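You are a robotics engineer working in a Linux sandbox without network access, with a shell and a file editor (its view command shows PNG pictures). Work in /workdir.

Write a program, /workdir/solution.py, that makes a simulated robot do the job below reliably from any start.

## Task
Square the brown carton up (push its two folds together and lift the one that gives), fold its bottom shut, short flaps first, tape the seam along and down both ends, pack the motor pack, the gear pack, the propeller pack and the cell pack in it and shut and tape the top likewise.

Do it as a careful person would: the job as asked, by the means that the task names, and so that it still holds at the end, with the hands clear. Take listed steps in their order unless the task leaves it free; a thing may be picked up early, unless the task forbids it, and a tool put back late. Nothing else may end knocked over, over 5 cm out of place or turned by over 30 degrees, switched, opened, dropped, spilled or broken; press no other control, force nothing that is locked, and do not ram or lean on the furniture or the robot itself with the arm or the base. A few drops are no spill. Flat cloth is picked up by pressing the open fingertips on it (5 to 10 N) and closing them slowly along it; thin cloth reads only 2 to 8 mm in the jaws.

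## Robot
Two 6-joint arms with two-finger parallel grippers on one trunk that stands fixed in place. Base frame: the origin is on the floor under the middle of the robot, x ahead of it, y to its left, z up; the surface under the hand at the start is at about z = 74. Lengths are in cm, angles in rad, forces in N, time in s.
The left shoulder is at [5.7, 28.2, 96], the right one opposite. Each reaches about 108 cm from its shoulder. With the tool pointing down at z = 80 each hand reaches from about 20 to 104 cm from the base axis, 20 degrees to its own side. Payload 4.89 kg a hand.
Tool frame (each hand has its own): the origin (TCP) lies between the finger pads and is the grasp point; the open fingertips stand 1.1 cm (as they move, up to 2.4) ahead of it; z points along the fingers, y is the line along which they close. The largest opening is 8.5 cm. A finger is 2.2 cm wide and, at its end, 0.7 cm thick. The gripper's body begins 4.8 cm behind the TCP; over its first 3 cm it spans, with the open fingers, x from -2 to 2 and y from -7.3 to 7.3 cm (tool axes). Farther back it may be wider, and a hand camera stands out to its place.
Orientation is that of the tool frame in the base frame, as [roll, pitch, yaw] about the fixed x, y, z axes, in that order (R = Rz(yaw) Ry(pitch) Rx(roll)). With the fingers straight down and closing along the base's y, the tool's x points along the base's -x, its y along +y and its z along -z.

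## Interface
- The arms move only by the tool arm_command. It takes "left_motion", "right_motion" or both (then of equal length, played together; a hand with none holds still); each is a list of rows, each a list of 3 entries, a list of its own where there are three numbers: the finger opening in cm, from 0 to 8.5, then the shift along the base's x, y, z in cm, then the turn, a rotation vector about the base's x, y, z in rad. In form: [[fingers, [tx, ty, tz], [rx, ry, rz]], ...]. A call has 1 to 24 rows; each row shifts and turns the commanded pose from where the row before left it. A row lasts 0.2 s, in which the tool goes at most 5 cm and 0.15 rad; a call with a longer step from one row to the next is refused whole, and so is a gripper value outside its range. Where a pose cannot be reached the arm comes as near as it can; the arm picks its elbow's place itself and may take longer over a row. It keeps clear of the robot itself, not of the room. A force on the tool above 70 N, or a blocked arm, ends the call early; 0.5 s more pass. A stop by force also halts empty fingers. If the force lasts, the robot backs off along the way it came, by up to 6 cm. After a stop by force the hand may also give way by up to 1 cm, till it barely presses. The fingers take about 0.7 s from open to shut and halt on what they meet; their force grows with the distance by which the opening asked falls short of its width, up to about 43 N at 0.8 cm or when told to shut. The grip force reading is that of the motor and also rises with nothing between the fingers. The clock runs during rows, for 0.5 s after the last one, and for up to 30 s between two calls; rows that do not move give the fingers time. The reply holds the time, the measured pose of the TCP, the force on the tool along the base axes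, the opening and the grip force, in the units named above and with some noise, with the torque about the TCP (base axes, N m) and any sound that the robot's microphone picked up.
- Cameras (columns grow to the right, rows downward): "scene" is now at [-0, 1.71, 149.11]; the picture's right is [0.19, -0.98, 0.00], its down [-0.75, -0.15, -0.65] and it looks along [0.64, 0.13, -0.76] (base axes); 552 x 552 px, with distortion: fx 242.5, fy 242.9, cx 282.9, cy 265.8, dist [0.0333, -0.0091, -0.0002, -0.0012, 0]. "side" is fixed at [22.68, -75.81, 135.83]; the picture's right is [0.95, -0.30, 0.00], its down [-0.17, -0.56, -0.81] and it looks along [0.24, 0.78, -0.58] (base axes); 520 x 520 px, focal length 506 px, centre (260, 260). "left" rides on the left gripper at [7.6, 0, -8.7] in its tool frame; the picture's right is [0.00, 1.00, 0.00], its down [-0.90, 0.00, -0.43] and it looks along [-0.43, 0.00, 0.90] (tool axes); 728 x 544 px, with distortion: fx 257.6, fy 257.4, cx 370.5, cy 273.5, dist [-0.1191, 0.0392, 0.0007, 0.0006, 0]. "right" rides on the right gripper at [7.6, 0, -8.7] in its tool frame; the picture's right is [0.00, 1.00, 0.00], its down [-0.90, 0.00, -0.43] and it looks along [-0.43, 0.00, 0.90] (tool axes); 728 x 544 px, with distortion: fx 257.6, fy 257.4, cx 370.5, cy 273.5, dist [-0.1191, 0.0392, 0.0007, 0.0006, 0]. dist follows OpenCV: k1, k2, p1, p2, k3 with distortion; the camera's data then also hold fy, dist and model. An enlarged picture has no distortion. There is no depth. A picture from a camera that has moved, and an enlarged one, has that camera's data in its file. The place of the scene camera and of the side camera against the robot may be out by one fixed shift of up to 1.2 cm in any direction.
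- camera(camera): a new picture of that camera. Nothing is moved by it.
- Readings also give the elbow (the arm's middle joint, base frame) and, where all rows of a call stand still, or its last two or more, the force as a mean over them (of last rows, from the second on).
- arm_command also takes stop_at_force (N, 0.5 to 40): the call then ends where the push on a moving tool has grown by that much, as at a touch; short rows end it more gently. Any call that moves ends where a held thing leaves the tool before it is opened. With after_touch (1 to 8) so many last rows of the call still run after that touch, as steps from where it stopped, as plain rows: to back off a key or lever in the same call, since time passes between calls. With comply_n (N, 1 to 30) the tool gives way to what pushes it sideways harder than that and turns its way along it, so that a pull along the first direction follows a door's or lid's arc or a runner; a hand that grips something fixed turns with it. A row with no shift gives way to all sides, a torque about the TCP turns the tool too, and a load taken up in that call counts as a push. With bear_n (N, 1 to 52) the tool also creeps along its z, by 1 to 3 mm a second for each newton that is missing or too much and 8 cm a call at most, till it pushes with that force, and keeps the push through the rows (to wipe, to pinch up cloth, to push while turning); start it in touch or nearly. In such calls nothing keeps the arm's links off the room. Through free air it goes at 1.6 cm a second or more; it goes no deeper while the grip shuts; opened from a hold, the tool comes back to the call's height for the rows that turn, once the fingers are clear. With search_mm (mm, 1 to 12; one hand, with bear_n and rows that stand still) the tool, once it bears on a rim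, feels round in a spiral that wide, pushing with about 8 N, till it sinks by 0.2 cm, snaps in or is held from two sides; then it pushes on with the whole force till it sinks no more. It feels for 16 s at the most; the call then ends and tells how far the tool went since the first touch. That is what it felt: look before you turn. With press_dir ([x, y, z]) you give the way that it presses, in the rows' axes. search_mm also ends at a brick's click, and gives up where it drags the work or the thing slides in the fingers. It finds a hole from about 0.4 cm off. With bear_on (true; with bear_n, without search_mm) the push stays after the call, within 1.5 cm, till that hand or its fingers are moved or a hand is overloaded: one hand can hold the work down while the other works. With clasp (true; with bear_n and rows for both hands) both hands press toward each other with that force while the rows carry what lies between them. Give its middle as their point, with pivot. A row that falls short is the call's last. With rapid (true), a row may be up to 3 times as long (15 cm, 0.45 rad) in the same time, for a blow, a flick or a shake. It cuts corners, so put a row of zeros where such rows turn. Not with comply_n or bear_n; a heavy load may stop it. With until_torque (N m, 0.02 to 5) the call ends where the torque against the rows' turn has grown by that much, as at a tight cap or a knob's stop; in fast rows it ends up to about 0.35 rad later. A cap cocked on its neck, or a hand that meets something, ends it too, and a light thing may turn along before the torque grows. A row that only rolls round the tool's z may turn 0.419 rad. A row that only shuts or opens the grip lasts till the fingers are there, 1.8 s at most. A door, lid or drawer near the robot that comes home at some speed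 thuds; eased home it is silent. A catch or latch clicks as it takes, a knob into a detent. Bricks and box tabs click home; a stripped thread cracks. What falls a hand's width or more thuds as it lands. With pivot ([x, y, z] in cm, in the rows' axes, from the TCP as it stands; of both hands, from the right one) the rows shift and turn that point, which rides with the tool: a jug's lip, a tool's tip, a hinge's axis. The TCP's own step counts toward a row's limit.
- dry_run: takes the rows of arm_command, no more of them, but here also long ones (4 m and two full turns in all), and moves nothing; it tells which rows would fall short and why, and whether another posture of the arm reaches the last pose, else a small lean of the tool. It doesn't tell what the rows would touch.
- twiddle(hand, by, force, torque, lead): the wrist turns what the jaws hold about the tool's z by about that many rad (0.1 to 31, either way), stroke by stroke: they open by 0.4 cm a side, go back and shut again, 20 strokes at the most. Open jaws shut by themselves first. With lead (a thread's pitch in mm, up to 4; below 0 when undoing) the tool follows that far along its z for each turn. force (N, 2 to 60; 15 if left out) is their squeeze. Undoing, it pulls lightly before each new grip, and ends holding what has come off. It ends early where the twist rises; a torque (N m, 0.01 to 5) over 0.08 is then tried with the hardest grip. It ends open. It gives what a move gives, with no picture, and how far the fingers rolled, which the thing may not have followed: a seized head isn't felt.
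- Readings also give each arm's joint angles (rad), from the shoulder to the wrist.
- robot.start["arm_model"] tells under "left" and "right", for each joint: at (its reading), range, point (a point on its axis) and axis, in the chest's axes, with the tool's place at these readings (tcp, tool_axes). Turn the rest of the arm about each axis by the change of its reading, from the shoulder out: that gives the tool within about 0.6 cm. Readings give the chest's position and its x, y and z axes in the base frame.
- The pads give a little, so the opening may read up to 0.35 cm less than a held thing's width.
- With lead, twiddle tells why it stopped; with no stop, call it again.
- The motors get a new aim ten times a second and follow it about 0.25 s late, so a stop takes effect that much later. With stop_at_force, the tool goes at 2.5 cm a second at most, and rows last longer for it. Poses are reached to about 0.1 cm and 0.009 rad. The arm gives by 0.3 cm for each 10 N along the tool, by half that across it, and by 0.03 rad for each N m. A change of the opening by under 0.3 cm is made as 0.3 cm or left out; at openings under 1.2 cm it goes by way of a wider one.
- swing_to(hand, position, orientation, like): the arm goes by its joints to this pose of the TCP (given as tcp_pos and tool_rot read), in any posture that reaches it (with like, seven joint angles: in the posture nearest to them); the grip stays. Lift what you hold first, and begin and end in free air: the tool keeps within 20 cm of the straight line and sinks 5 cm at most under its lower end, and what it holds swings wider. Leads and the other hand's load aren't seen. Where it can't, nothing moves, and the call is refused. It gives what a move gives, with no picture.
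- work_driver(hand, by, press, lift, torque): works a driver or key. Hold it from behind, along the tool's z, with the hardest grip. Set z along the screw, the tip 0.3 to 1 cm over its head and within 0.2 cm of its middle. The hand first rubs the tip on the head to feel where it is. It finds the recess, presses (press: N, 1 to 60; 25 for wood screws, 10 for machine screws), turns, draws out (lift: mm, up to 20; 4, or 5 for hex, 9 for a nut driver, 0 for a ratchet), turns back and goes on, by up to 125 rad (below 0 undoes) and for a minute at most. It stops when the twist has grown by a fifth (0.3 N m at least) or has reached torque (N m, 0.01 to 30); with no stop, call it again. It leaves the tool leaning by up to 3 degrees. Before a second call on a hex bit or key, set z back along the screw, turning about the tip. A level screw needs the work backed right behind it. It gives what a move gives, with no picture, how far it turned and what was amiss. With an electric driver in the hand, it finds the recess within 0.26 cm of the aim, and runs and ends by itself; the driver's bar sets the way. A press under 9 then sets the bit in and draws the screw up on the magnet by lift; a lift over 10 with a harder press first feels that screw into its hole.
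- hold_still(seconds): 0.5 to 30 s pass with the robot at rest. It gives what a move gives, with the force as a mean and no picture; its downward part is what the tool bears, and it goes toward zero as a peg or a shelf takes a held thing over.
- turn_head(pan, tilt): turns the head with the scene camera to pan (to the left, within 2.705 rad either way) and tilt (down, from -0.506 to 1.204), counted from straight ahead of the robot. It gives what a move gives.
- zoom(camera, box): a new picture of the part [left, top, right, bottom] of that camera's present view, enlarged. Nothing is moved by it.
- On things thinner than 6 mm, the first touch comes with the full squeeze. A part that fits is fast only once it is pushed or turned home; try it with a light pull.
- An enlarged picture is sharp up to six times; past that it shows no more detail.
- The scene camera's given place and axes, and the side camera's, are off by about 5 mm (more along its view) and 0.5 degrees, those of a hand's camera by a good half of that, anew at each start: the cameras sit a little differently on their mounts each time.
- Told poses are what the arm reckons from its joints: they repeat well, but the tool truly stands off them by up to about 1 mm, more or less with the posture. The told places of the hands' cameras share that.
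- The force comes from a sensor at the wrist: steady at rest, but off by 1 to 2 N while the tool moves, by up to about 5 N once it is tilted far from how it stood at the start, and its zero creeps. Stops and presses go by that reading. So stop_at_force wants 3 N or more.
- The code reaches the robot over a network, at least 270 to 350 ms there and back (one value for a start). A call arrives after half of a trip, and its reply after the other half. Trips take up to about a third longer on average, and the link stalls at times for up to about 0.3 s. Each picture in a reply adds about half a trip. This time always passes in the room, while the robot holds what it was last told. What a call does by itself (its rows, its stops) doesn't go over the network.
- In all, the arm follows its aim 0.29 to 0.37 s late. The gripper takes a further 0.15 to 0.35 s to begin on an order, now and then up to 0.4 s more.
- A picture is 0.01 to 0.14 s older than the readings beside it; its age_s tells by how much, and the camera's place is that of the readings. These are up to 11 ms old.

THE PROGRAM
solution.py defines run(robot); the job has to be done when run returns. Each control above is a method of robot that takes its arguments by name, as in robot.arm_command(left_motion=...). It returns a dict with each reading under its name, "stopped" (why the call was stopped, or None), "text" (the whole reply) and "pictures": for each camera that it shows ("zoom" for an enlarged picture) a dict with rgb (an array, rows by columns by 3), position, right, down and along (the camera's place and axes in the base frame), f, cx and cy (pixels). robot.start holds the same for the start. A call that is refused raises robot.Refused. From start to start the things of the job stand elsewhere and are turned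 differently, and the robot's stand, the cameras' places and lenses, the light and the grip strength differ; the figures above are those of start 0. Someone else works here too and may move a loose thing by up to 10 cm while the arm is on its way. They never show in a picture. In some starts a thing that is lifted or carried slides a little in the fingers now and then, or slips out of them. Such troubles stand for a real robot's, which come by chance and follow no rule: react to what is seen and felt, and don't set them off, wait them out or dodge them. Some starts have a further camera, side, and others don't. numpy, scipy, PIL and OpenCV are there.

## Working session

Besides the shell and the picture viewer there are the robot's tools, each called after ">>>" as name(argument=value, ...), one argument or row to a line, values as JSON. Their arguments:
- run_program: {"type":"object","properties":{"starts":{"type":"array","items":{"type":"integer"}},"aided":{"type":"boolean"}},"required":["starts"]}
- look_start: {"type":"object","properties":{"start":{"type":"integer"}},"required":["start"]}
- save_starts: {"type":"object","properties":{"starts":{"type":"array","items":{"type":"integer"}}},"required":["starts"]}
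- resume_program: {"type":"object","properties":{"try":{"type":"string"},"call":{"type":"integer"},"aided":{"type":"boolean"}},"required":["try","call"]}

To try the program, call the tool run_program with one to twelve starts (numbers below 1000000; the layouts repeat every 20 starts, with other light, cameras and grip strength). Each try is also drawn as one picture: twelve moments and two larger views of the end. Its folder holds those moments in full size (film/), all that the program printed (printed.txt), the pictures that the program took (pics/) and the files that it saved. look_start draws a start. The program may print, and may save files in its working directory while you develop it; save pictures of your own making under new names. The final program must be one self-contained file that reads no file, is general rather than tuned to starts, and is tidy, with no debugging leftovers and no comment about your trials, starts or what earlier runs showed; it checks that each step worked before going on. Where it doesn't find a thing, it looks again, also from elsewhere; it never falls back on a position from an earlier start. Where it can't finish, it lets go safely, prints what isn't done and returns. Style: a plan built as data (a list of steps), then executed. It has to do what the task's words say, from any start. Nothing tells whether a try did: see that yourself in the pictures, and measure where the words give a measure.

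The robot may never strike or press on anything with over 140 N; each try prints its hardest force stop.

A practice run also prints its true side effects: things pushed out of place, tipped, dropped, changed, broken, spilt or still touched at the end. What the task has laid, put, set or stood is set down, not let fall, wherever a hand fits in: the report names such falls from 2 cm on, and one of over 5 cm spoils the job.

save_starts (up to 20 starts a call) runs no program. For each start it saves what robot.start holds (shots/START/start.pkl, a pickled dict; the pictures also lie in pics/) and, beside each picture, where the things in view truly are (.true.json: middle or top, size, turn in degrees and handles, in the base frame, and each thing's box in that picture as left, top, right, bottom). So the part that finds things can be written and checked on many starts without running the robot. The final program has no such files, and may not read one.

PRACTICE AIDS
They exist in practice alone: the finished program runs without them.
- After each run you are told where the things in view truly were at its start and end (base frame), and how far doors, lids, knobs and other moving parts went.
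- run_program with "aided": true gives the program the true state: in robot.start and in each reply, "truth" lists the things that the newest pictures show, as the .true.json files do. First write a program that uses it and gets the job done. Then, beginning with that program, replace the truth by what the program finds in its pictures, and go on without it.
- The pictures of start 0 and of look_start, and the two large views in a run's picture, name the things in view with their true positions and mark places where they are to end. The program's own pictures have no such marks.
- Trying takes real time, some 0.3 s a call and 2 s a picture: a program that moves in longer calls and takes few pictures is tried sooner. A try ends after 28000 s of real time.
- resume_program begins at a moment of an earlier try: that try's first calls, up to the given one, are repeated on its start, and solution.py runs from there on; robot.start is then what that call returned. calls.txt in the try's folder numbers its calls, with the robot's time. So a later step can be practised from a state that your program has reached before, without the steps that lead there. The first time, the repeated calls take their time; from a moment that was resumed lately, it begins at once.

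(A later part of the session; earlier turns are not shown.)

```bash
cd /workdir && cat src/b_sight.py
```

```text
# ------------------------------------------------------------------ sight

DIRECTIONS = 12
COLOURS = ("brown", "other", "pale", "dark", "red", "orange", "green", "blue")
WOOD = vec(0.80, 0.68, 0.50)


def ramp(value, low, high):
    return np.clip((value - low) / (high - low), 0, 1)


def colour_maps(rgb):
    """How well each pixel fits each of COLOURS, with the table's wood as the reference colour."""
    hue, sat, value = cv2.split(cv2.cvtColor(rgb, cv2.COLOR_RGB2HSV))
    wood = (abs(hue - 33) < 14) & (abs(sat - 0.4) < 0.24) & (value > 0.45)
    if wood.mean() > 0.03:
        rgb = rgb * (WOOD / np.median(rgb[wood], 0)).astype(np.float32)
    hue, sat, value = cv2.split(cv2.cvtColor(rgb, cv2.COLOR_RGB2HSV))

    def near(middle, width):
        return ramp(abs((hue - middle + 180) % 360 - 180), width + 6, width)

    brown = near(34, 11) * ramp(sat, 0.18, 0.27) * ramp(sat, 0.72, 0.6) * ramp(value, 0.42, 0.56)
    lit = ramp(value, 0.12, 0.22)
    return [brown, 1 - brown, ramp(sat, 0.3, 0.18) * ramp(value, 0.55, 0.7), ramp(sat, 0.4, 0.25) * ramp(value, 0.7, 0.5),
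            near(355, 15) * ramp(sat, 0.2, 0.45) * lit, near(27, 10) * ramp(sat, 0.52, 0.68) * lit,
            near(145, 32) * ramp(sat, 0.08, 0.3) * lit, near(218, 18) * ramp(sat, 0.2, 0.45) * lit]


def edge_maps(rgb):
    """The strength of edges, from 0 to 1, for each direction in which they may run."""
    shade = np.log(cv2.GaussianBlur(rgb, (0, 0), 1.0) + 0.06)
    shade += 1.5 * (shade - shade.mean(-1, keepdims=True))
    gx, gy = cv2.Sobel(shade, -1, 1, 0), cv2.Sobel(shade, -1, 0, 1)
    xx, xy, yy = dot(gx, gx), dot(gx, gy), dot(gy, gy)
    noise = 3 * np.median(np.sqrt(xx + yy)) + 0.05
    maps = []
    for angle in np.arange(DIRECTIONS) * 180 / DIRECTIONS:
        along = np.abs(xx * cos(angle) ** 2 + yy * sin(angle) ** 2 + xy * sin(2 * angle))
        strength = np.maximum(0, np.sqrt(np.abs(xx + yy - along)) - 1.5 * np.sqrt(along))
        maps.append(strength / (strength + noise))
    return maps


def gripper_hulls(pose, opening):
    """Corners of the parts of a gripper that stand in its own camera's view."""
    inner, tip = opening / 2 - 0.25, finger_reach(opening) + 0.3
    finger = [(x, inner + y, tip - z) for x in (-1.4, 1.4) for y, z in ((0, 0), (1.2, 0), (0, 4.6), (2.6, 4.6))]
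    links = [(x, y, z) for x in (-2.2, 2.2)
             for y, z in ((inner, tip - 4), (inner + 2.6, tip - 4.6), (7.2, -7), (7.2, -9), (0.3, -8))]
    body = [(x, y, z) for x in (-3.9, 3.9) for y in (-3.9, 3.9) for z in (-5.3, -10)]
    return [carried(pose, np.array(part) * (1, side, 1)) for part in (finger, links, body) for side in (1, -1)]


class View:
    """A picture without distortion, and what may be read from it beside the robot's balls and hulls."""

    def __init__(self, picture, balls=(), hulls=()):
        self.position = np.array(picture["position"], float)
        self.axes = np.array([picture[name] for name in ("right", "down", "along")], float)
        self.f, self.cx, self.cy = picture["f"], picture["cx"], picture["cy"]
        rgb = np.ascontiguousarray(picture["rgb"])
        if picture.get("dist") is not None:
            ideal, real = (np.array([[self.f, 0, self.cx], [0, fy, self.cy], [0, 0, 1]])
                           for fy in (self.f, picture.get("fy", self.f)))
            rgb = cv2.undistort(rgb, real, np.array(picture["dist"], float), None, ideal)
        self.rgb = rgb.astype(np.float32) / 255
        self.filled = cv2.erode((rgb.max(-1) > 0).astype(np.uint8), np.ones((5, 5)), borderValue=0)
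        self.open = self.filled.copy()
        for points in hulls:
            cv2.fillConvexPoly(self.open, cv2.convexHull(self.pixels(points).astype(np.int32)), 0)
        for *centre, radius in balls:
            right, down, depth = self.axes @ (centre - self.position)
            if depth > 2 * radius:
                middle = int(self.cx + self.f * right / depth), int(self.cy + self.f * down / depth)
                cv2.circle(self.open, middle, int(self.f * radius / depth), 0, -1)
        self.edges, self.colours = edge_maps(self.rgb), colour_maps(self.rgb)

    def pixels(self, points):
        local = (points - self.position) @ self.axes.T
        return self.f * local[..., :2] / np.maximum(local[..., 2:], 1) + (self.cx, self.cy)

    def tints(self, points):
        """At each point, how much more red than blue there is, or NaN where it is not in view."""
        red, _, blue = cv2.split(cv2.blur(self.rgb, (3, 3)))
        u, v = self.pixels(points).astype(np.float32).T[:, None]
        tint = np.where(self.open, (red - blue) / (red + blue + 0.05), np.float32("nan"))
        return cv2.remap(tint, u, v, cv2.INTER_NEAREST, borderValue=math.nan)[0]

    def sheet(self, slack):
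        """All maps, one below the other, widened by so many pixels. What is usual counts as zero."""
        edges, colours = self.edges, self.colours
        if slack >= 1:
            kernel = np.ones((2 * int(slack) + 1,) * 2)
            edges = [cv2.GaussianBlur(cv2.dilate(m, kernel), (0, 0), slack / 2) for m in edges]
            colours = [cv2.GaussianBlur(m, (0, 0), slack / 2) for m in colours]
        wide = (int(30 + 8 * slack),) * 2
        return np.vstack([1.5 * (m - cv2.blur(m, wide)) - 0.1 for m in edges] + [m - 0.5 for m in colours]).astype(np.float32)


class Look:
    """How a thing looks: marks on its edges and coloured patches, in its own frame, true within the slack."""

    def __init__(self, slack=0.0):
        self.marks, self.slack = np.zeros((0, 14), np.float32), slack

    def add(self, points, tangents, faces, kind, weight):
        rows = np.zeros((len(points), 14), np.float32)
        rows[:, :3], rows[:, 3:6], rows[:, 6:12], rows[:, 12], rows[:, 13] = \
            points, tangents, np.ravel(faces), kind, weight / len(points)
        self.marks = np.vstack([self.marks, rows])
        return self

    def line(self, start, end, weight=1.0, faces=(Z, Z), count=8):
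        start, end = vec(*start), vec(*end)
        points = start + np.outer((np.arange(count) + 0.5) / count, end - start)
        return self.add(points, unit(end - start), faces, -1, weight)

    def outline(self, corners, weight=1.0, count=8):
        for start, end in zip(corners, corners[1:] + corners[:1]):
            self.line(start, end, weight, count=count)
        return self

    def circle(self, middle, radius, weight=1.0):
        return self.add(ring(middle, radius), cross(Z, ring((0, 0, 0), 1)), (Z, Z), -1, weight)

    def box(self, length, width, bottom, top, x=0.0, y=0.0, rim=1.0, rest=1.0, count=8):
        """The edges of a box. Each of them shows where one of its two faces does."""
        corners = [vec(sx * length / 2 + x, sy * width / 2 + y, 0) for sx, sy in ((1, -1), (1, 1), (-1, 1), (-1, -1))]
        low, high, normals = Z * bottom, Z * top, [X, Y, -X, -Y]
        for i, normal in enumerate(normals):
            start, end = corners[i], corners[(i + 1) % 4]
            self.line(start + high, end + high, rim, count=count)
            self.line(start + low, end + low, rest, (normal, normal), count)
            self.line(start + low, start + high, rest * min(1, (top - bottom) / width), (normal, normals[i - 1]), count)
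        return self

    def placed(self, frame):
        self.marks[:, :12] = (self.marks[:, :12].reshape(-1, 3) @ frame[:3, :3].T).reshape(-1, 12)
        self.marks[:, :3] += frame[:3, 3]
        return self

    def patch(self, colour, points, weight=1.0):
        return self.add(np.array(points, float), X, (Z, Z), COLOURS.index(colour), weight)

    def evidence(self, view, sheet, around, spots):
        """For each spot (x, y, z, yaw) in the frame around: how well the marks in view fit, and their weight."""
        spots = spots.astype(np.float32)
        c, s = np.cos(np.radians(spots[:, 3])), np.sin(np.radians(spots[:, 3]))
        turns = np.stack([c, -s, 0 * c, s, c, 0 * c, 0 * c, 0 * c, 0 * c + 1], -1).reshape(-1, 3, 3)
        origins = (spots[:, :3] - carried(np.linalg.inv(around), view.position)).astype(np.float32)
        axes = (view.axes @ around[:3, :3]).astype(np.float32)
        points, tangents, face, other_face = np.split(self.marks[:, :12].T, 4)
        x, y, depth = (axes @ turns @ points + (origins @ axes.T)[:, :, None]).transpose(1, 0, 2)
        tx, ty, tz = (axes @ turns @ tangents).transpose(1, 0, 2)
        x, y = x / np.maximum(depth, 1), y / np.maximum(depth, 1)
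        direction = np.rint(np.arctan2(ty - y * tz, tx - x * tz) * (DIRECTIONS / np.pi)).astype(np.int32) % DIRECTIONS
        layer = np.where(self.marks[:, 12] < 0, direction, DIRECTIONS + self.marks[:, 12])
        height, width = view.open.shape
        u, v = np.clip(view.cx + view.f * x, 0, width - 1), np.clip(view.cy + view.f * y, 0, height - 1)
        eye = -(origins[:, None] @ turns)[:, 0]
        facing = np.maximum(*(eye @ normal - (points * normal).sum(0) for normal in (face, other_face))) > 0.1 * depth
        weights = self.marks[:, 13] * (facing & (depth > 1) & (view.open[v.astype(np.int32), u.astype(np.int32)] > 0))
        values = cv2.remap(sheet, u.astype(np.float32), (v + layer * height).astype(np.float32), cv2.INTER_LINEAR)
        return np.array([(values * weights).sum(1), weights.sum(1)])

    def fit(self, views, around, spots, slack):
        """The evidence of all views at each spot, forgiving so many cm."""
        total = np.zeros((2, len(spots)))
        middle = carried(around, spots[:, :3].mean(0) + self.marks[:, :3].mean(0))
        for view in views:
            sheet = view.sheet(min(slack * view.f / np.linalg.norm(middle - view.position), 20))
            for i in range(0, len(spots), 8000):
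                total[:, i:i + 8000] += self.evidence(view, sheet, around, spots[i:i + 8000])
        return total

    def find(self, views, around, reach, swing, step, rise=0.0, share=0.5):
        """The best pose within reach, rise and swing of another, and its fit, which is above 0 for a likeness.

        The fit is less where not even this share of the marks is in view.
        """
        radius = np.linalg.norm(self.marks[:, :2], axis=1).mean()
        cell = vec(step, step, step, min(15.0, math.degrees(step / radius)))
        counts = np.ceil(vec(reach, reach, rise, swing) / cell)
        spots = lattice(*counts) * cell
        for keep in (60, 30, 12, 6, 4, 3, 2, 1):
            fitting, seen = self.fit(views, around, spots, max(cell[0] / 2, self.slack))
            order = np.argsort(-fitting)[:keep]
            if cell[0] < 0.06 or keep == 1:
                best = order[0]
                return (around @ shift(*spots[best, :3]) @ spin("z", spots[best, 3]),
                        fitting[best] / max(seen[best], share * self.marks[:, 13].sum()))
            cell /= 2
            spots = np.unique((spots[order, None] + lattice(*2 * np.sign(counts)) * cell).reshape(-1, 4).round(4), axis=0)


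def lattice(*counts):
    return np.stack(np.meshgrid(*(np.arange(-n, n + 1) for n in counts)), -1).reshape(-1, len(counts))


def ring(middle, radius, count=16):
    return vec(*middle) + radius * np.array([[cos(a), sin(a), 0] for a in np.arange(count) * 360 / count])


def grid(xs, ys, z):
    return [(x, y, z) for x in xs for y in ys]


def corners_of(length, width, z):
    return [(sx * length / 2, sy * width / 2, z) for sx, sy in ((1, -1), (1, 1), (-1, 1), (-1, -1))]


def fingertips_look(opening):
    """In the tool's frame, as the hand's own camera sees them."""
    look, tip, behind = Look(), finger_reach(opening) - 0.2, (-Z, -Z)
    for inner, outer in ((opening / 2, opening / 2 + 0.7), (-opening / 2, -opening / 2 - 0.7)):
        look.line((1.1, inner, tip), (1.1, outer, tip), 1, behind, 4).line((1.1, outer, tip), (1.1, outer, tip - 1), 0.5, behind)
        look.line((-1.1, inner, tip), (1.1, inner, tip), 1, behind).line((-1.1, inner, tip), (-1.1, inner, tip - 3), 1, behind)
    return look


def flat_carton_look():
    """Its x points from the fold that gives to the fold that stays; the slots lie nearer to that one."""
    look = Look().line((18, -12, 0.7), (18, 12, 0.7), 1.5).line((-18, -12, 1.25), (-18, 12, 1.25), 1.5)
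    for side in (1, -1):
        look.line((-18, side * 12.1, 1.25), (3, side * 12.1, 1.25)).line((3, side * 12, 1.25), (18, side * 12, 0.7))
        look.line((3, side * 5, 1.25), (3, side * 12, 1.25), count=4)
        look.line((-18, side * 4.4, 1.25), (3, side * 4.4, 1.25), 0.7).line((3, side * 4.1, 1.25), (18, side * 4.1, 0.7), 0.7)
    return look.patch("brown", grid((-16, -6, 6, 16), (-10, 0, 10), 1) + grid((-20, 20), (-10, 0, 10), 0), 4)


def carton_look(stages):
    """With the bottom toward +y and the top toward -y. Each end has 0, 1 or 2 pairs of flaps folded."""
    look = Look(0.1)
    for side in (1, -1):
        x, z = side * X, side * Z
        for other in (1, -1):
            look.line((side * 10.7, -4.4, other * 7.7), (side * 10.7, 4.4, other * 7.7), 1.2, (x, other * Z))
        for end, stage in zip((1, -1), stages):
            def short_edge(out, at, weight, face):
                look.line((side * out, end * at, -7), (side * out, end * at, 7), weight, (x, face))

            def long_edge(out, at, weight, face):
                look.line((-10.3, end * at, side * out), (10.3, end * at, side * out), weight, (z, face), 12)

            if stage == 0:
                short_edge(10.85, 4.2, 0.5, x)
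                short_edge(10.8, 11.7, 1, end * Y)
                for across in (7.15, -7.15):
                    look.line((side * 10.85, end * 4.5, across), (side * 10.85, end * 11.7, across), 0.6, (x, x), 5)
            else:
                short_edge(10.65, 4.4 + 0.15 * stage, 1, end * Y if stage == 2 else x)
            if stage < 2:
                long_edge(7.85, 4.55, 0.6, z)
                long_edge(7.8, 12.05, 1.3, end * Y)
                for along in (10.4, -10.4):
                    look.line((along, end * 4.8, side * 7.85), (along, end * 12, side * 7.85), 0.6, (z, z), 5)
            else:
                long_edge(7.75, 4.8, 1.5, end * Y)
    return look


def tray_look():
    look = Look().outline(corners_of(19, 25, 1.4))
    look.patch("dark", grid((-8.3, 8.3), (-11, -5, 0, 5, 11), 0.8) + grid((-4, 0, 4), (-11.5, 11.5), 0.8), 3)
    return look.patch("brown", grid((-12, 12), (-10, 0, 10), 0) + grid((-6, 6), (-15, 15), 0), 3)


def leaflet_look():
    """Its origin is the middle of its front edge, and its x points to its back."""
    look = Look().outline([(0, -21, 0), (0, 21, 0), (13.4, 21, 26.5), (13.4, -21, 26.5)])
    look.patch("pale", [(13.4 * k, y, 26.5 * k) for k in (0.04, 0.44, 0.85) for y in (-20, -10, 0, 10, 20)], 3)
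    return look.patch("brown", grid((-2,), (-18, -9, 0, 9, 18), 0), 2)


def table_edge_look():
    """Its origin lies on the table's edge, and its x points onto the table."""
    look, along = Look().line((0, -35, 0), (0, 35, 0), count=15), range(-35, 36, 5)
    return look.patch("brown", grid((2, 5, 10), along, 0), 1.5).patch("other", grid((-4, -8), along, 0))


def gun_look():
    """Its origin lies under the handle, and its x points to the nose."""
    hub = (13.05, 2.65, 5.8)
    look = Look().circle(hub, 3.5, 2).circle(hub, 5.3).box(13, 2.2, 1.4, 4.4, x=0.6, rim=0.5, rest=0.5)
    look.patch("blue", ring(hub, 2.4)).patch("orange", ring(hub, 4.5))
    return look.patch("blue", grid(np.linspace(-5, 5, 8), (0,), 3.5), 2)


def grasp_seen(view, tool, grasp):
    """The hand's pose in the frame of the gun that it holds, from the outline of the blue handle, and the fit.

    Since the given grasp, the gun may have slid along its handle and turned about the pads.
    """
    normals = unit(np.array([point for point in lattice(2, 2, 2) if abs(point).max() == 2], float))
    handle = np.sign(normals + 1e-9) * (6.15, 0.75, 1.15) + 0.35 * normals + (0.6, 0, 2.9)
    red, _, blue = cv2.split(view.rgb)

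    def grasp_at(slide, turn, aside):
        return shift(*grasp[:3, 3] - (slide, aside, 0)) @ spin("y", -turn) @ shift(*-grasp[:3, 3]) @ grasp

    def fit(seat, slopes):
        pixels = view.pixels(carried(tool @ np.linalg.inv(grasp_at(*seat)), handle))
        hull = cv2.convexHull(pixels.astype(np.float32))[:, 0]
        hull = np.vstack([hull, hull[:1]])
        gone = np.append(0, np.linalg.norm(np.diff(hull, axis=0), axis=1).cumsum())
        u, v = (np.interp(np.linspace(0, gone[-1], 161), gone, side).astype(np.float32) for side in hull.T)
        inward = unit(np.stack([-np.gradient(v), np.gradient(u)], -1))
        return np.tanh(dot(cv2.remap(slopes, u[None], v[None], cv2.INTER_LINEAR)[0], inward)).mean() * gone[-1] / 850

    cell = vec(0.2, 1.2, 0.1)
    seats = lattice(10, 8, 0) * cell + (0.8, 6, 0)
    for blur in (6, 3, 2, 1.5):
        blueness = cv2.GaussianBlur((blue - red) / (blue + red + 0.1), (0, 0), blur)
        slopes = np.dstack(np.gradient(blueness)[::-1]) * view.filled[..., None] * np.float32(blur / 0.06)
        fits = np.array([fit(seat, slopes) - 0.01 * abs(seat[0]) for seat in seats])
        best, cell = seats[np.argsort(-fits)[:3]], cell / 2
        seats = np.unique((best[:, None] + lattice(2, 2, 2) * cell).reshape(-1, 3).round(4), axis=0)
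    return grasp_at(*best[0, :2], 0), fits.max()


def pack_look(colour, length, width, height):
    top = 0.4 + height
    look = Look().box(length, width, 0.4, top, rest=0.4, count=5)
    border = grid(np.linspace(-0.4, 0.4, 5) * length, (0.15 - width / 2, width / 2 - 0.15), top)
    look.patch(colour, border + grid((0.15 - length / 2, length / 2 - 0.15), (-1.5, 0, 1.5), top), 5)
    return look.patch("pale", grid((-2, 0, 2), (-0.7, 0, 0.7), top), 1.5)


PACKS = {"motor pack": ("red", 7.5, 4.8, 3.0), "gear pack": ("blue", 8.5, 5.2, 2.6),
         "propeller pack": ("green", 8.0, 5.5, 2.4), "cell pack": ("orange", 6.2, 5.2, 3.2)}
GUN = "tape gun"
LOOKS = {GUN: gun_look(), **{name: pack_look(*kind) for name, kind in PACKS.items()}}
```

```bash
cd /workdir && cat src/c_ways.py
```

```text
# ------------------------------------------------------------------ the hands' ways
#
# The carton's frame lies on the table under its middle, with x along its long walls, toward
# the left hand. The left hand works on the +x and +y sides, the right hand on the other two.

END = {"left": 1, "right": -1}
HALF_LENGTH, HALF_WIDTH, BOARD, FLAP = 10.5, 7.5, 0.35, 7.5
SHORT_HINGE, LONG_HINGE = 4.2, 4.55
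LYING, BOTTOM_UP, UPRIGHT = 7.85, 12.15, 4.73    # the height of the walls' middle
OPEN = 8.5


def between(start, end, share):
    """A level pose on the way from one to another."""
    a, b = spot_of(start), spot_of(end)
    b[2] = a[2] + (b[2] - a[2] + 180) % 360 - 180
    return place(*(a + (b - a) * share))


def sliding_legs(start, end, attitudes):
    """Both hands press on the flat carton and draw it over the table. Each has a bearing and a lean."""
    def both(*stations):
        return {hand: [touching(shift(*carried(pose, vec(8 * END[hand], 0, z))), (0, 0, 0), leaning(bearing, lean), 0, 1.1)
                       for pose, z in stations] for hand, bearing, lean in zip(HANDS, attitudes[::2], attitudes[1::2])}

    return {"above": both((start, 9)), "near": both((start, 2.5)), "down": both((start, 2 * BOARD)),
            "slide": both(*((between(start, end, share), 2 * BOARD - 0.2) for share in np.linspace(0, 1, 7))),
            "leave": both((end, 9))}


def squaring_legs(flat, lean):
    """The left hand backs the fold that stays; a finger of the right one lifts the fold that gives."""
    def left(x, z, tilt=0):
        return touching(flat, (x, 0, z), leaning(0, tilt), 6, -1.1)

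    def right(x, z, yaw=0):
        attitude = spin("z", -yaw) @ spin("x", lean + (15 - lean) * yaw / 180) @ leaning(180, 0)
        return touching(flat, (x, -0.4, z), attitude, 7.5, -1.1, -3.75)

    def staying_fold(angle):
        return 18.1 - 15 * min(1, 1 - cos(angle))

    def giving_fold(angle, stays_at):
        below = 0.1 + 0.9 * np.clip(angle / 45 - 1, 0, 1)
        x = stays_at - 21.2 - 0.5 * sin(angle) - 15 * cos(angle) + min(0, below * cos(angle) / sin(angle))
        return x, 15 * sin(angle) - below

    lift = {"left": [], "right": []}
    for angle, squeeze, tilt, yaw in ((6, 0.8, 0, 0), (10, 0.65, 0, 0), (15, 0.5, 0, 0), (20, 0.35, 0, 0),
                                      (30, 0.2, 0, 0), (45, 0, 0, 0), (55, 0, 5, 0), (60, 0, 10, 30),
                                      (65, 0, 15, 60), (70, 0, 20, 90), (80, 0, 28, 90), (90, 0, 35, 90),
                                      (98, 0, 43, 90), (110, 0, 45, 90)):
        height = 0.25 + 2.2 * sin(tilt)
        slope = height * cos(angle) / sin(angle) if tilt else 0
        x, z = giving_fold(angle, staying_fold(angle))
        lift["left"].append(left(staying_fold(angle) - squeeze - slope, height, tilt))
        lift["right"].append(right(x + squeeze, z, yaw))
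    low = 0.25 + 0.65 * sin(lean)
    return {"above": {"left": [left(19.3, 9)], "right": [right(-19.3, 9)]},
            "down": {"left": [left(19.3, 0.25)], "right": [right(-19.3, low)]},
            "squeeze": {"left": [left(17.2, 0.25)], "right": [right(-17.2, low)]},
            "lift": {hand: keys[:5] for hand, keys in lift.items()},
            "raise": {hand: keys[5:] for hand, keys in lift.items()},
            "make room": {"left": [left(6.1, 2.5, 45), left(13, 9, 40), left(23, 18, 15)]},
            "overbend": {"right": [right(*giving_fold(*at), 90) for at in ((118, 4.5), (126, 6), (134, 8), (136, 10.8))]},
            "ease": {"right": [right(*giving_fold(angle, 10.5), 90) for angle in np.linspace(132, 96, 10)]
                     + [right(-11, 16, 90), right(-15, 22, 90)]}}


def clasp_key(hand, body, gap, lean, swing):
    """Two fingertips at an end wall of the carton, whose body frame lies in the walls' middle."""
    attitude = spin("x", swing) @ leaning(90 - 90 * END[hand], lean)
    return touching(body, (END[hand] * (HALF_LENGTH + gap), 0, 0), attitude, 6, -1.1)


def carry_bodies(start, end):
    """The body frames through which the carton is lifted, rolled about its length and set down."""
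    roll = 90 * (end.turns - start.turns)

    def body(share):
        frame = spin("x", roll * share)
        lowest = carried(frame, start.outline())[:, 2].min()
        return between(start.pose, end.pose, share) @ shift(z=2.5 - lowest) @ frame

    return ([start.pose @ shift(z=start.height)] + [body(share) for share in np.linspace(0, 1, 10 if roll else 4)]
            + [end.pose @ shift(z=end.height + 0.1) @ spin("x", roll)])


def carry_legs(bodies, grips):
    """The grips are each hand's lean off its end wall, and its swing about the carton's length halfway."""
    roll = math.degrees(math.atan2(bodies[-1][2, 1], bodies[-1][2, 2]))

    def both(*stations):
        return {hand: [clasp_key(hand, body, gap, lean, swing - roll / 2) for body, gap in stations]
                for hand, lean, swing in zip(HANDS, grips[::2], grips[1::2])}

    def off(leg):
        return {hand: [backed(keys[0], 7)] for hand, keys in leg.items()}

    return {"above": off(both((bodies[0], 4))), "beside": both((bodies[0], 4)), "near": both((bodies[0], 0.8)),
            "clasp": both((bodies[0], 0)), "carry": both(*((body, 0) for body in bodies[1:])),
            "let go": both((bodies[-1], 1.5)), "leave": off(both((bodies[-1], 4)))}


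def short_flap_legs(carton, height):
    """Both hands fold the short flaps, pushing along one line so that the carton does not turn.

    The open left hand then rights itself, which puts a finger on each flap.
    """
    hinges = carton @ shift(z=height + SHORT_HINGE)

    def point(hand, angle, off, y=-2.0, radius=5.8):
        return END[hand] * (HALF_LENGTH - radius * sin(angle) + off * cos(angle)), y, radius * cos(angle) + off * sin(angle)

    def left(angle, y=-2.0, tilt=35, lean=0, press=0.0):
        off = 0.2 + 0.35 * abs(cos(angle + tilt)) + 1.1 * sin(lean) - press
        return touching(hinges, point("left", angle, off, y), spin("y", tilt) @ leaning(90, lean), OPEN, y=OPEN / 2 + 0.35)

    def right(angle, press=0.0):
        off = 0.2 + 1.1 * abs(cos(angle + 35)) - press
        return touching(hinges, point("right", angle, off), leaning(195, 35), 0)

    angles = (0, 14, 28, 42, 56, 70, 84)
    return {"above": {"left": [raised(left(-18), 7)], "right": [raised(right(-18), 7)]},
            "down": {"left": [left(-18)], "right": [right(-18)]},
            "fold": {"left": [left(angle) for angle in angles] + [left(88)],
                     "right": [right(angle) for angle in angles] + [right(90, 0.4)]},
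            "take over": {"left": [left(88, 0.5, 24, 4), left(88, 2.2, 10, 12), left(90, 2.2, 0, 12, 0.35)]},
            "leave": {"right": [backed(right(90), 4), raised(backed(right(90), 14), 4)]}}


def long_flap_legs(carton, height, right_lean=42, left_lean=42, yaw=-30):
    """A flap is led round by its edge, pressed toward its hinge, so that the carton does not slide.

    The left hand keeps the short flaps down till the first long one covers them, and ends with
    a finger on each long flap.
    """
    hinges = carton @ shift(z=height + LONG_HINGE)

    def key(hand, angle, radius, lean, x=0.0, off=0.2):
        along, opening, bearing, finger = (-9, 7, 90 + yaw, -3.8) if hand == "left" else (6, 4, -90, 0)
        y = HALF_WIDTH - radius * sin(angle) + off * cos(angle)
        point = along, END[hand] * y, radius * cos(angle) + off * sin(angle)
        return touching(hinges, point, leaning(bearing, lean), opening, x, finger)

    def near(hand):
        return [key(hand, 0, 12, 25, off=3.5), key(hand, 0, 8.7, 25, off=1.1)]

    def by_edge(hand, lean):
        return [key(hand, angle, 7.71 - press, 25 + (lean - 25) * share) for angle, press, share in (
            (0, 0.35, 0), (6, 0.35, 0), (12, 0.35, 0), (20, 0.3, 0.1), (30, 0.25, 0.3), (40, 0.2, 0.6), (50, 0.1, 0.9))]

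    def by_face(hand, lean, radius):
        keys = [key(hand, angle, at, lean, 1.1) for angle, at in ((58, 6.2), (72, 3.1 + radius / 2), (85, radius))]
        return keys + [key(hand, 90, radius, lean, 1.1, -0.2)]

    short_hold = touching(hinges, (0, 3, 11), leaning(90, 12), OPEN, 1.1)
    pressed = by_face("right", right_lean, 4.5)[-1]
    return {"first above": {"right": near("right")[:1]},
            "first": {"right": near("right")[1:] + by_edge("right", right_lean)},
            "make room": {"left": [short_hold, near("left")[0]]},
            "first down": {"right": by_face("right", right_lean, 4.5)},
            "second": {"left": near("left")[1:] + by_edge("left", left_lean) + by_face("left", left_lean, 5.6)},
            "leave": {"right": [raised(pressed, 2), raised(backed(pressed, 8), 5)]}}


GUN_AXIS, ROLLER, ROLLER_RADIUS = 2.9, (23.55, -3.35), 1.2
GUN_BALLS = np.array([[-4.3, 0, GUN_AXIS, 1.9], [-1, 0, GUN_AXIS, 1.9], [19.5, -1, GUN_AXIS, 2.9], [23, -2.5, GUN_AXIS, 2.7]]
                     + [[*middle, 2.9] for middle in ring((13.05, 2.65, GUN_AXIS), 2.9, 6)])
TAPE_LEG = 5.8
WALL = HALF_LENGTH + BOARD / 2 + ROLLER_RADIUS


def gun_grasp(lean):
    """The hand's pose in the gun's frame: on the handle, close to the roll, leaning away from it."""
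    return shift(5.3 - 2.4 * sin(lean), 0, GUN_AXIS + 0.5) @ leaning(180, lean)


def gun_load(grasp):
    return np.column_stack([carried(np.linalg.inv(grasp), GUN_BALLS[:, :3]), GUN_BALLS[:, 3]])


def standing_keys(gun, grasp, draw, turn):
    """The gun is stood up, so that it hangs from the fingers. Its nose stays just off the table meanwhile."""
    return [(gun @ shift(4.5 - draw * share, 0, 0.8 + 20.3 * sin(72 * share)) @ spin("z", turn * share)
             @ spin("y", 72 * share) @ shift(-4.5) @ grasp, 0.0) for share in np.linspace(0, 1, 9)]


def taping_key(top, grasp, x, z, pitch):
    """The roller's axis at (x, z) of the carton's top frame, the handle so steeply ahead of it."""
    gun = top @ shift(x, 0, z) @ spin("y", pitch) @ spin("x", 90) @ shift(-ROLLER[0], -ROLLER[1], -GUN_AXIS)
    return gun @ grasp, 0.0


def lane_hold_key(top):
    """The left hand on the flap beside the tape's lane."""
    return touching(top, (-2, 6.2, 0), leaning(90, 40), 3, 1.1)


def taping_outline(top, grasp):
    """The taping in a few keys, for planning."""
    rolling = [(14, 4, 87), (13, -TAPE_LEG, 95), (WALL, 0.5, 95), (6, 1.2, 86)]
    ending = [(-3, 1.2, 70), (-10.9, 1.2, 45), (-WALL, -0.3, 35), (-WALL, -TAPE_LEG, 35),
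              (-WALL - 2, -TAPE_LEG, 53), (-WALL - 3, 4, 55)]
    return [{"right": [taping_key(top, grasp, *at) for at in rolling]}, {"left": [lane_hold_key(top)]},
            {"right": [taping_key(top, grasp, *at) for at in ending]}]


def top_of(carton, height):
    return carton @ shift(z=height + LONG_HINGE + BOARD / 2)


def pack_grasp(height, width, depth):
    """The hand's pose in a pack's frame, with the fingertips so deep below its top."""
    return shift(z=height - depth + finger_reach(width)) @ leaning(0, 0)


def gun_bodies(gun):
    roll = [(normal, normal * 5.3) for normal in ring((0, 0, 0), 1, 8)] + [(Z, Z * 5.8)]
    return [solid(gun @ shift(13.05, 2.65), roll), block(gun @ shift(1), 14, 3, 4.5), block(gun @ shift(21, -1.5), 8, 7, 5.6)]


def leaflet_body(leaflet):
    return solid(leaflet, [((-26.5, 0, 13.4), (0, 0, 0)), ((26.5, 0, 6), (20, 0, 0)), (Y, Y * 21), (-Y, -Y * 21),
                           (Z, Z * 26.5), (-X, (0, 0, 0))])
```

```bash
cd /workdir && sed -n 1,330p src/d_job.py
```

```text
# ------------------------------------------------------------------ the carton's states

class Carton:
    """Where the carton is, how often it has been rolled by a quarter, and how many pairs of flaps are folded."""

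    def __init__(self, pose, turns=None, folds=0):
        self.pose, self.turns, self.folds = pose, turns, folds
        self.stages = min(folds, 2), max(folds - 2, 0)
        bottom, top = (UPRIGHT if stage == 2 else BOTTOM_UP for stage in self.stages)
        self.front, self.back, self.height, self.over = {
            None: (12.1, 12.1, 0, 1.3), 0: (bottom, top, LYING, LYING), 1: (LYING, LYING, top, bottom),
            2: (top, bottom, LYING, LYING), 3: (LYING, LYING, bottom, top)}[turns]
        self.length = 36.2 if turns is None else 21.7

    def at(self, pose, quarters=0, folds=0):
        return Carton(pose, self.turns + quarters if quarters else self.turns, self.folds + folds)

    def body(self):
        frame = self.pose @ shift(y=(self.front - self.back) / 2)
        return block(frame, self.length, self.front + self.back, self.height + self.over)

    def outline(self):
        """Points on its outline, in the frame that lies in the middle of its walls."""
        return np.array([(x * self.length / 2, y, z) for x in (-1, 0, 1) for y in (self.front, 0, -self.back)
                         for z in (self.over, -self.height)])

    def looks(self):
        """The ways in which it may look. Just squared up, it still leans a little."""
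        if self.turns is None:
            return [flat_carton_look()]
        looks = []
        for angle in (72, 79, 86) if self.turns == 0 else (90,):
            lean = shift(z=self.height * sin(angle))
            lean[0, 2], lean[2, 2] = -cos(angle), sin(angle)
            looks.append(carton_look(self.stages).placed(lean @ spin("x", 90 * self.turns)))
        return looks

    def find(self, views, reach, swing, step, share):
        return max((look.find(views, self.pose, reach, swing, step, share=share) for look in self.looks()),
                   key=lambda found: found[1])


# ------------------------------------------------------------------ the tape gun at work

class Roller:
    """Leads the gun by what its roller feels. A station is (x, z, pitch) in the frame of the carton's top.

    The tape sticks where the roller bears on it with some 4 N, and is heard to rip off the roll then.
    """

    def __init__(self, arms, top, grasp):
        self.arms, self.top, self.grasp, self.at, self.free = arms, top, grasp, None, np.zeros(3)

    def move(self, *stations, step=0.8):
        self.arms.follow({"right": [taping_key(self.top, self.grasp, *at) for at in stations]}, step, 0.07)
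        self.at = vec(*stations[-1])

    def push(self, normal):
        """The force with which a face bears on the roller; its normal is given as (x, z)."""
        return ((self.arms.force("right") - self.free) @ self.top[:3, :3])[::2] @ normal

    def corrected(self, station, normal, force, stiffness):
        """The station, set deeper or less deep by what the push now lacks."""
        return vec(*station) - np.append(normal, 0) * np.clip((force - self.push(normal)) / stiffness, -0.35, 0.35)

    def settle(self, normal, force, stiffness):
        for _ in range(12):
            if self.push(normal) > force - 1:
                return
            self.move(self.corrected(self.at, normal, force, stiffness))
        raise Failure("the roller found nothing firm to bear on")

    def tape_wall(self, end, start, stop, pitch):
        """Begins in the air, just off the end wall."""
        normal, self.free = vec(end, 0), self.arms.force("right")
        for force in (6, 7.5, 9):
            self.arms.sounds.clear()
            self.move((end * WALL, start, pitch))
            self.settle(normal, force, 9)
            for z in np.linspace(start, stop, 4)[1:]:
                self.move(self.corrected((self.at[0], z, pitch), normal, force, 25))
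            if "rip" in self.arms.sounds:
                return
            self.move((end * (WALL + 0.6), stop, pitch), (end * (WALL + 0.6), start, pitch), step=1.5)
        raise Failure("the tape did not take hold on the carton's end")

    def climb(self):
        """Goes on up the first wall till the roller is over its edge."""
        for z in np.arange(ROLLER_RADIUS, 4, 0.4):
            self.move((self.at[0], z, 93))
            if self.push(vec(1, 0)) < 3:
                self.move((HALF_LENGTH - 0.5, z - 0.1, 90))
                return
        raise Failure("the roller did not get over the carton's edge")

    def tape_top(self, *stations):
        normal = vec(0, 1)
        self.arms.sounds.clear()
        for x, pitch in stations:
            self.settle(normal, 6.5, 25)
            self.move(self.corrected((x, self.at[1], pitch), normal, 9, 45), step=1.0)
        if "rip" not in self.arms.sounds:
            raise Failure("the tape did not stick to the flaps")

    def cut(self):
        """Steepens the gun till its blade parts the tape, and takes it off the carton."""
        x, z, _ = self.at
        for pitch in (43, 49, 55, 61, 68):
            self.move((x - (pitch - 43) / 25, z, pitch))
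            if "snap" in self.arms.sounds:
                self.move((x - 3, z, pitch), (x - 4, 4, 55), step=2.5)
                return
        raise Failure("the tape was not cut")


# ------------------------------------------------------------------ the job

HOME = {"left": (shift(42, 36, 120) @ leaning(180, 15), OPEN), "right": (shift(40, -48, 120) @ leaning(180, 15), OPEN)}
LIKE = 0.28    # the least fit of a look that counts as the thing
USUAL_GRIPS, GRIP_SPREAD = (33, -10, 33, 12), (2.5, 15, 2.5, 15)
USUAL_GUN, GUN_SPREAD = (26, 0, -15), (9, 6, 30)    # the hand's lean; how the gun is drawn back and turned


def viewing_key(point, distance, bearing, lean):
    """The key from which the hand's camera sees a point from so far, beside the fingers."""
    return shift(*point) @ leaning(bearing, lean) @ shift(distance * sin(8) - 7.6, 0, 8.7 - distance * cos(8)), OPEN


def first_keys(leg):
    return {hand: keys[0] for hand, keys in leg.items()}


def last_keys(legs, keys):
    return {hand: way[-1] for hand, way in moments(legs, keys).items()}


def apart(pose, other, radius):
    """How far points at that radius move between two poses."""
    by, turn = difference(pose, other)
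    return np.linalg.norm(by) + radius * np.linalg.norm(turn)


class Job:
    def __init__(self, robot):
        self.robot, self.arms = robot, Arms(robot)
        self.things, self.places, self.carton, self.grasp, self.picked_at = {}, {}, None, None, None
        self.mounts, self.unloaded = {hand: (np.zeros(3), 0.0) for hand in HANDS}, None

    # ---- seeing

    def views(self, *cameras):
        arms = self.arms
        balls, views = {}, []
        for hand in HANDS:
            centres, radii = balls_of(hand, joints_for(hand, arms.pose(hand)[None]), vec(arms.width(hand)), arms.loads[hand])
            balls[hand] = np.column_stack([centres[0], radii])
        for camera in cameras:
            in_the_way = np.vstack([balls[hand][:WRIST_BALLS if hand == camera else None] for hand in HANDS])
            hulls = gripper_hulls(arms.pose(camera), arms.width(camera)) if camera in HANDS else ()
            views.append(View(self.robot.camera(camera=camera)["pictures"][camera], in_the_way, hulls))
            if camera in HANDS:
                views[-1].position -= arms.pose(camera)[:3, :3] @ self.mounts[camera][0]
        return views

    def calibrate(self, hand, picture):
        """The fingertips in a hand's picture show how far its camera is from where it is told to be."""
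        pose = self.arms.pose(hand)
        seen, fit = fingertips_look(self.arms.width(hand)).find([View(picture)], pose, 1.0, 0, 0.16, rise=1.2)
        if fit > max(LIKE, self.mounts[hand][1]):
            self.mounts[hand] = carried(np.linalg.inv(pose), seen[:3, 3]), fit

    def fixtures(self, gun=True):
        bodies = [leaflet_body(self.things["leaflet"]), block(self.things["tray"], 19, 25, 3.8)]
        return bodies + (gun_bodies(self.things[GUN]) if gun and not self.arms.holds("right") else [])

    def travel(self, goals, *pace):
        self.arms.travel(goals, self.fixtures() + [self.carton.body()], *pace)

    def go_and_view(self, hands, point, distance, bearings, lean, leeway=45):
        """Views of a point from these hands, each from about its bearing."""
        def keys(*settings):
            return {hand: viewing_key(point, distance, *settings[2 * i:2 * i + 2]) for i, hand in enumerate(hands)}

        bodies = self.fixtures() + [self.carton.body()]
        settings, _ = search(lambda *settings: room_along([{hand: [key] for hand, key in keys(*settings).items()}],
                                                          self.arms.keys, bodies),
                             [value for bearing in bearings for value in (bearing, lean)], [leeway, 10] * len(hands), 5, 30)
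        self.travel(keys(*settings))
        return self.views(*hands)

    def survey(self):
        arms = self.arms
        for hand in HANDS:
            self.calibrate(hand, self.robot.start["pictures"][hand])
        arms.follow({hand: [raised(key, max(0, 114 - key[0][2, 3]))] for hand, key in arms.keys.items()}, 4.9)
        arms.travel(HOME, [block(place(130, 0, 0), 180, 300, 28)])
        wanted = {"flat": (flat_carton_look(), place(60, -20, 90), 42, 100, 1.5),
                  "tray": (tray_look(), place(60, 15, 0), 35, 90, 2),
                  "leaflet": (leaflet_look(), place(75, -10, 0), 40, 70, 2.5),
                  GUN: (LOOKS[GUN], place(65, -55, 0), 45, 100, 1.5)}
        for pan in (-0.2, -0.6, 0.2):
            self.robot.turn_head(pan=pan, tilt=0.9)
            views = self.views("scene", *HANDS)
            for name, (look, *search_range) in list(wanted.items()):
                pose, fit = look.find(views[:1], *search_range)
                if fit > LIKE:
                    closer, fit = look.find(views[1:], pose, 3, 5, 0.6)
                    self.things[name] = closer if fit > LIKE else pose
                    del wanted[name]
            if not wanted:
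                self.carton = Carton(self.things.pop("flat"))
                before = place(*spot_of(self.carton.pose) * (1, 1, 0) - (20, 0, 0))
                self.things["edge"], _ = table_edge_look().find(views, before, 20, 70, 3)
                return
        raise Failure("not found: " + ", ".join(wanted))

    def see_carton(self, free=HANDS):
        """Looks at the carton from where the hands are; if that is not clear, the free ones look from higher up."""
        carton = self.carton
        pose, fit = carton.find(self.views(*HANDS), 6, 15, 1.0, 0.15)
        if fit < LIKE or apart(pose, carton.pose, 10) > 4:
            middle = carton.pose[:3, 3] + Z * (carton.height + carton.over)
            bearings = [yaw_of(carton.pose) + 90 - 90 * END[hand] for hand in free]
            pose, fit = carton.find(self.go_and_view(free, middle, 38, bearings, 20), 14, 45, 1.2, 0.25)
            if fit < 0.8 * LIKE:
                raise Failure("the carton is not to be seen as it should be")
        self.carton = carton.at(pose)
        return apart(pose, carton.pose, 10)

    def see_thing(self, name, hand):
        """Looks from where the hand is, then from above the thing's last place, then all over the table."""
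        look, known = LOOKS[name], self.things[name]
        middle = shift(*look.marks[:, :3].mean(0) * (1, 1, 0))

        def from_above(pose):
            views = self.go_and_view([hand], (pose @ middle)[:3, 3], 38, [180], 0)
            return look.find(views, pose @ middle, 24, 180, 1.5 if name == GUN else 1.0)

        pose, fit = look.find(self.views(hand), known, 3, 10, 0.5, share=0.4)
        if fit < LIKE or apart(pose, known, 5) > 2.8:
            pose, fit = from_above(known)
        if fit < 0.9 * LIKE:
            self.travel({hand: HOME[hand]})
            self.robot.turn_head(pan=math.atan2(known[1, 3], known[0, 3]), tilt=0.9)
            pose, fit = from_above(look.find(self.views("scene"), known, 45, 180, 2)[0])
        if fit < 0.9 * LIKE:
            raise Failure(f"the {name} is not to be seen")
        self.things[name] = pose
        return apart(pose @ middle, known @ middle, 0)

    def approach(self, legs_for, see):
        """Goes to where the legs begin, and again till a look from there shows nothing new."""
        for _ in range(4):
            self.travel(first_keys(next(iter(legs_for().values()))))
            if see() < 2:
                return legs_for()
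        raise Failure("what the hands went for is not where they looked for it")

    # ---- choosing places

    def standing_room(self, carton):
        """The carton's room among the other things, and on the table."""
        points = carried(carton.pose @ shift(z=carton.height), carton.outline())
        return vec(distance_to(self.fixtures(), points).min() - 1,
                   carried(np.linalg.inv(self.things["edge"]), points)[:, 0].min() + 1)

    def standing_up_room(self, gun, grasp, carton, keys, draw, turn):
        way = standing_keys(gun, grasp, draw, turn)
        return room_along([{"right": [raised(way[0], 8), *way[::2]]}], keys, self.fixtures(gun=False) + [carton.body()],
                          {"right": gun_load(grasp)})

    def working_room(self, x, y, yaw, gun_lean, *standing):
        pose, grasp = place(x, y, yaw), gun_grasp(gun_lean)
        bodies, holding = self.fixtures(gun=False), {"right": gun_load(grasp)}
        room = [self.standing_room(Carton(pose, 1)) - 2,
                self.standing_up_room(self.things[GUN], grasp, Carton(pose, 1, 2), HOME, *standing)]
        for height in (BOTTOM_UP, UPRIGHT):
            legs = [*short_flap_legs(pose, height).values(), *long_flap_legs(pose, height).values()]
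            room += [room_along(legs, HOME, bodies),
                     room_along(taping_outline(top_of(pose, height), grasp), last_keys(legs, HOME), bodies, holding)]
        return np.concatenate(room)

    def carrying_room(self, start, end, grips):
        bodies = carry_bodies(start, end)
        points = np.vstack([carried(body, start.outline()) for body in bodies])
        return np.append(room_along(carry_legs(bodies, grips).values(), HOME, self.fixtures()),
                         distance_to(self.fixtures(), points).min() - 1)

    def turning_room(self, x, y, yaw, *grips):
        stances = [Carton(place(x, y, yaw), turns, 2) for turns in (1, 2, 3)]
        return np.concatenate([self.standing_room(stance) for stance in stances]
                              + [self.carrying_room(stances[i], stances[i + 1], grips[4 * i:4 * i + 4]) for i in (0, 1)])

    def squaring_room(self, pose, lean, *grips):
        squared = Carton(pose, 0)
        return np.concatenate([room_along(squaring_legs(pose, lean).values(), HOME, self.fixtures()),
                               self.carrying_room(squared, squared.at(self.places["turning"], 1), grips)])

    def choose_places(self):
        settings, room = search(self.working_room, (49, -21, 57, *USUAL_GUN), (8, 10, 15, *GUN_SPREAD))
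        self.places["work"] = place(*settings[:3])
        settings, other_room = search(self.turning_room, (*settings[:2], 92, *USUAL_GRIPS * 2), (7, 9, 15, *GRIP_SPREAD * 2), 10)
        self.places["turning"] = place(*settings[:3])
        if min(room, other_room) < -1.5:
            raise Failure("there is no room to work on the carton")

    # ---- squaring and turning

    def room_to_square(self, pose):
        (lean, *_), room = search(lambda *settings: self.squaring_room(pose, *settings),
                                  (15, *USUAL_GRIPS), (5, *GRIP_SPREAD), 5, 24)
        return lean, room

    def make_room(self):
        """Slides the flat carton to a better place if the hands could not square it up and lift it where it lies."""
        def room_at(x, y, yaw, *settings):
            flat = self.carton.at(place(x, y, yaw))
            return np.append(self.squaring_room(flat.pose, *settings), self.standing_room(flat))

        def legs_for():
            attitudes, _ = search(lambda *attitudes: room_along(sliding_legs(self.carton.pose, goal, attitudes).values(),
                                                                HOME, self.fixtures()), (125, 25, 215, 25), (25, 10) * 2, 4, 20)
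            return sliding_legs(self.carton.pose, goal, attitudes)

        arms = self.arms
        _, room = self.room_to_square(self.carton.pose)
        if room > 1:
            return
```

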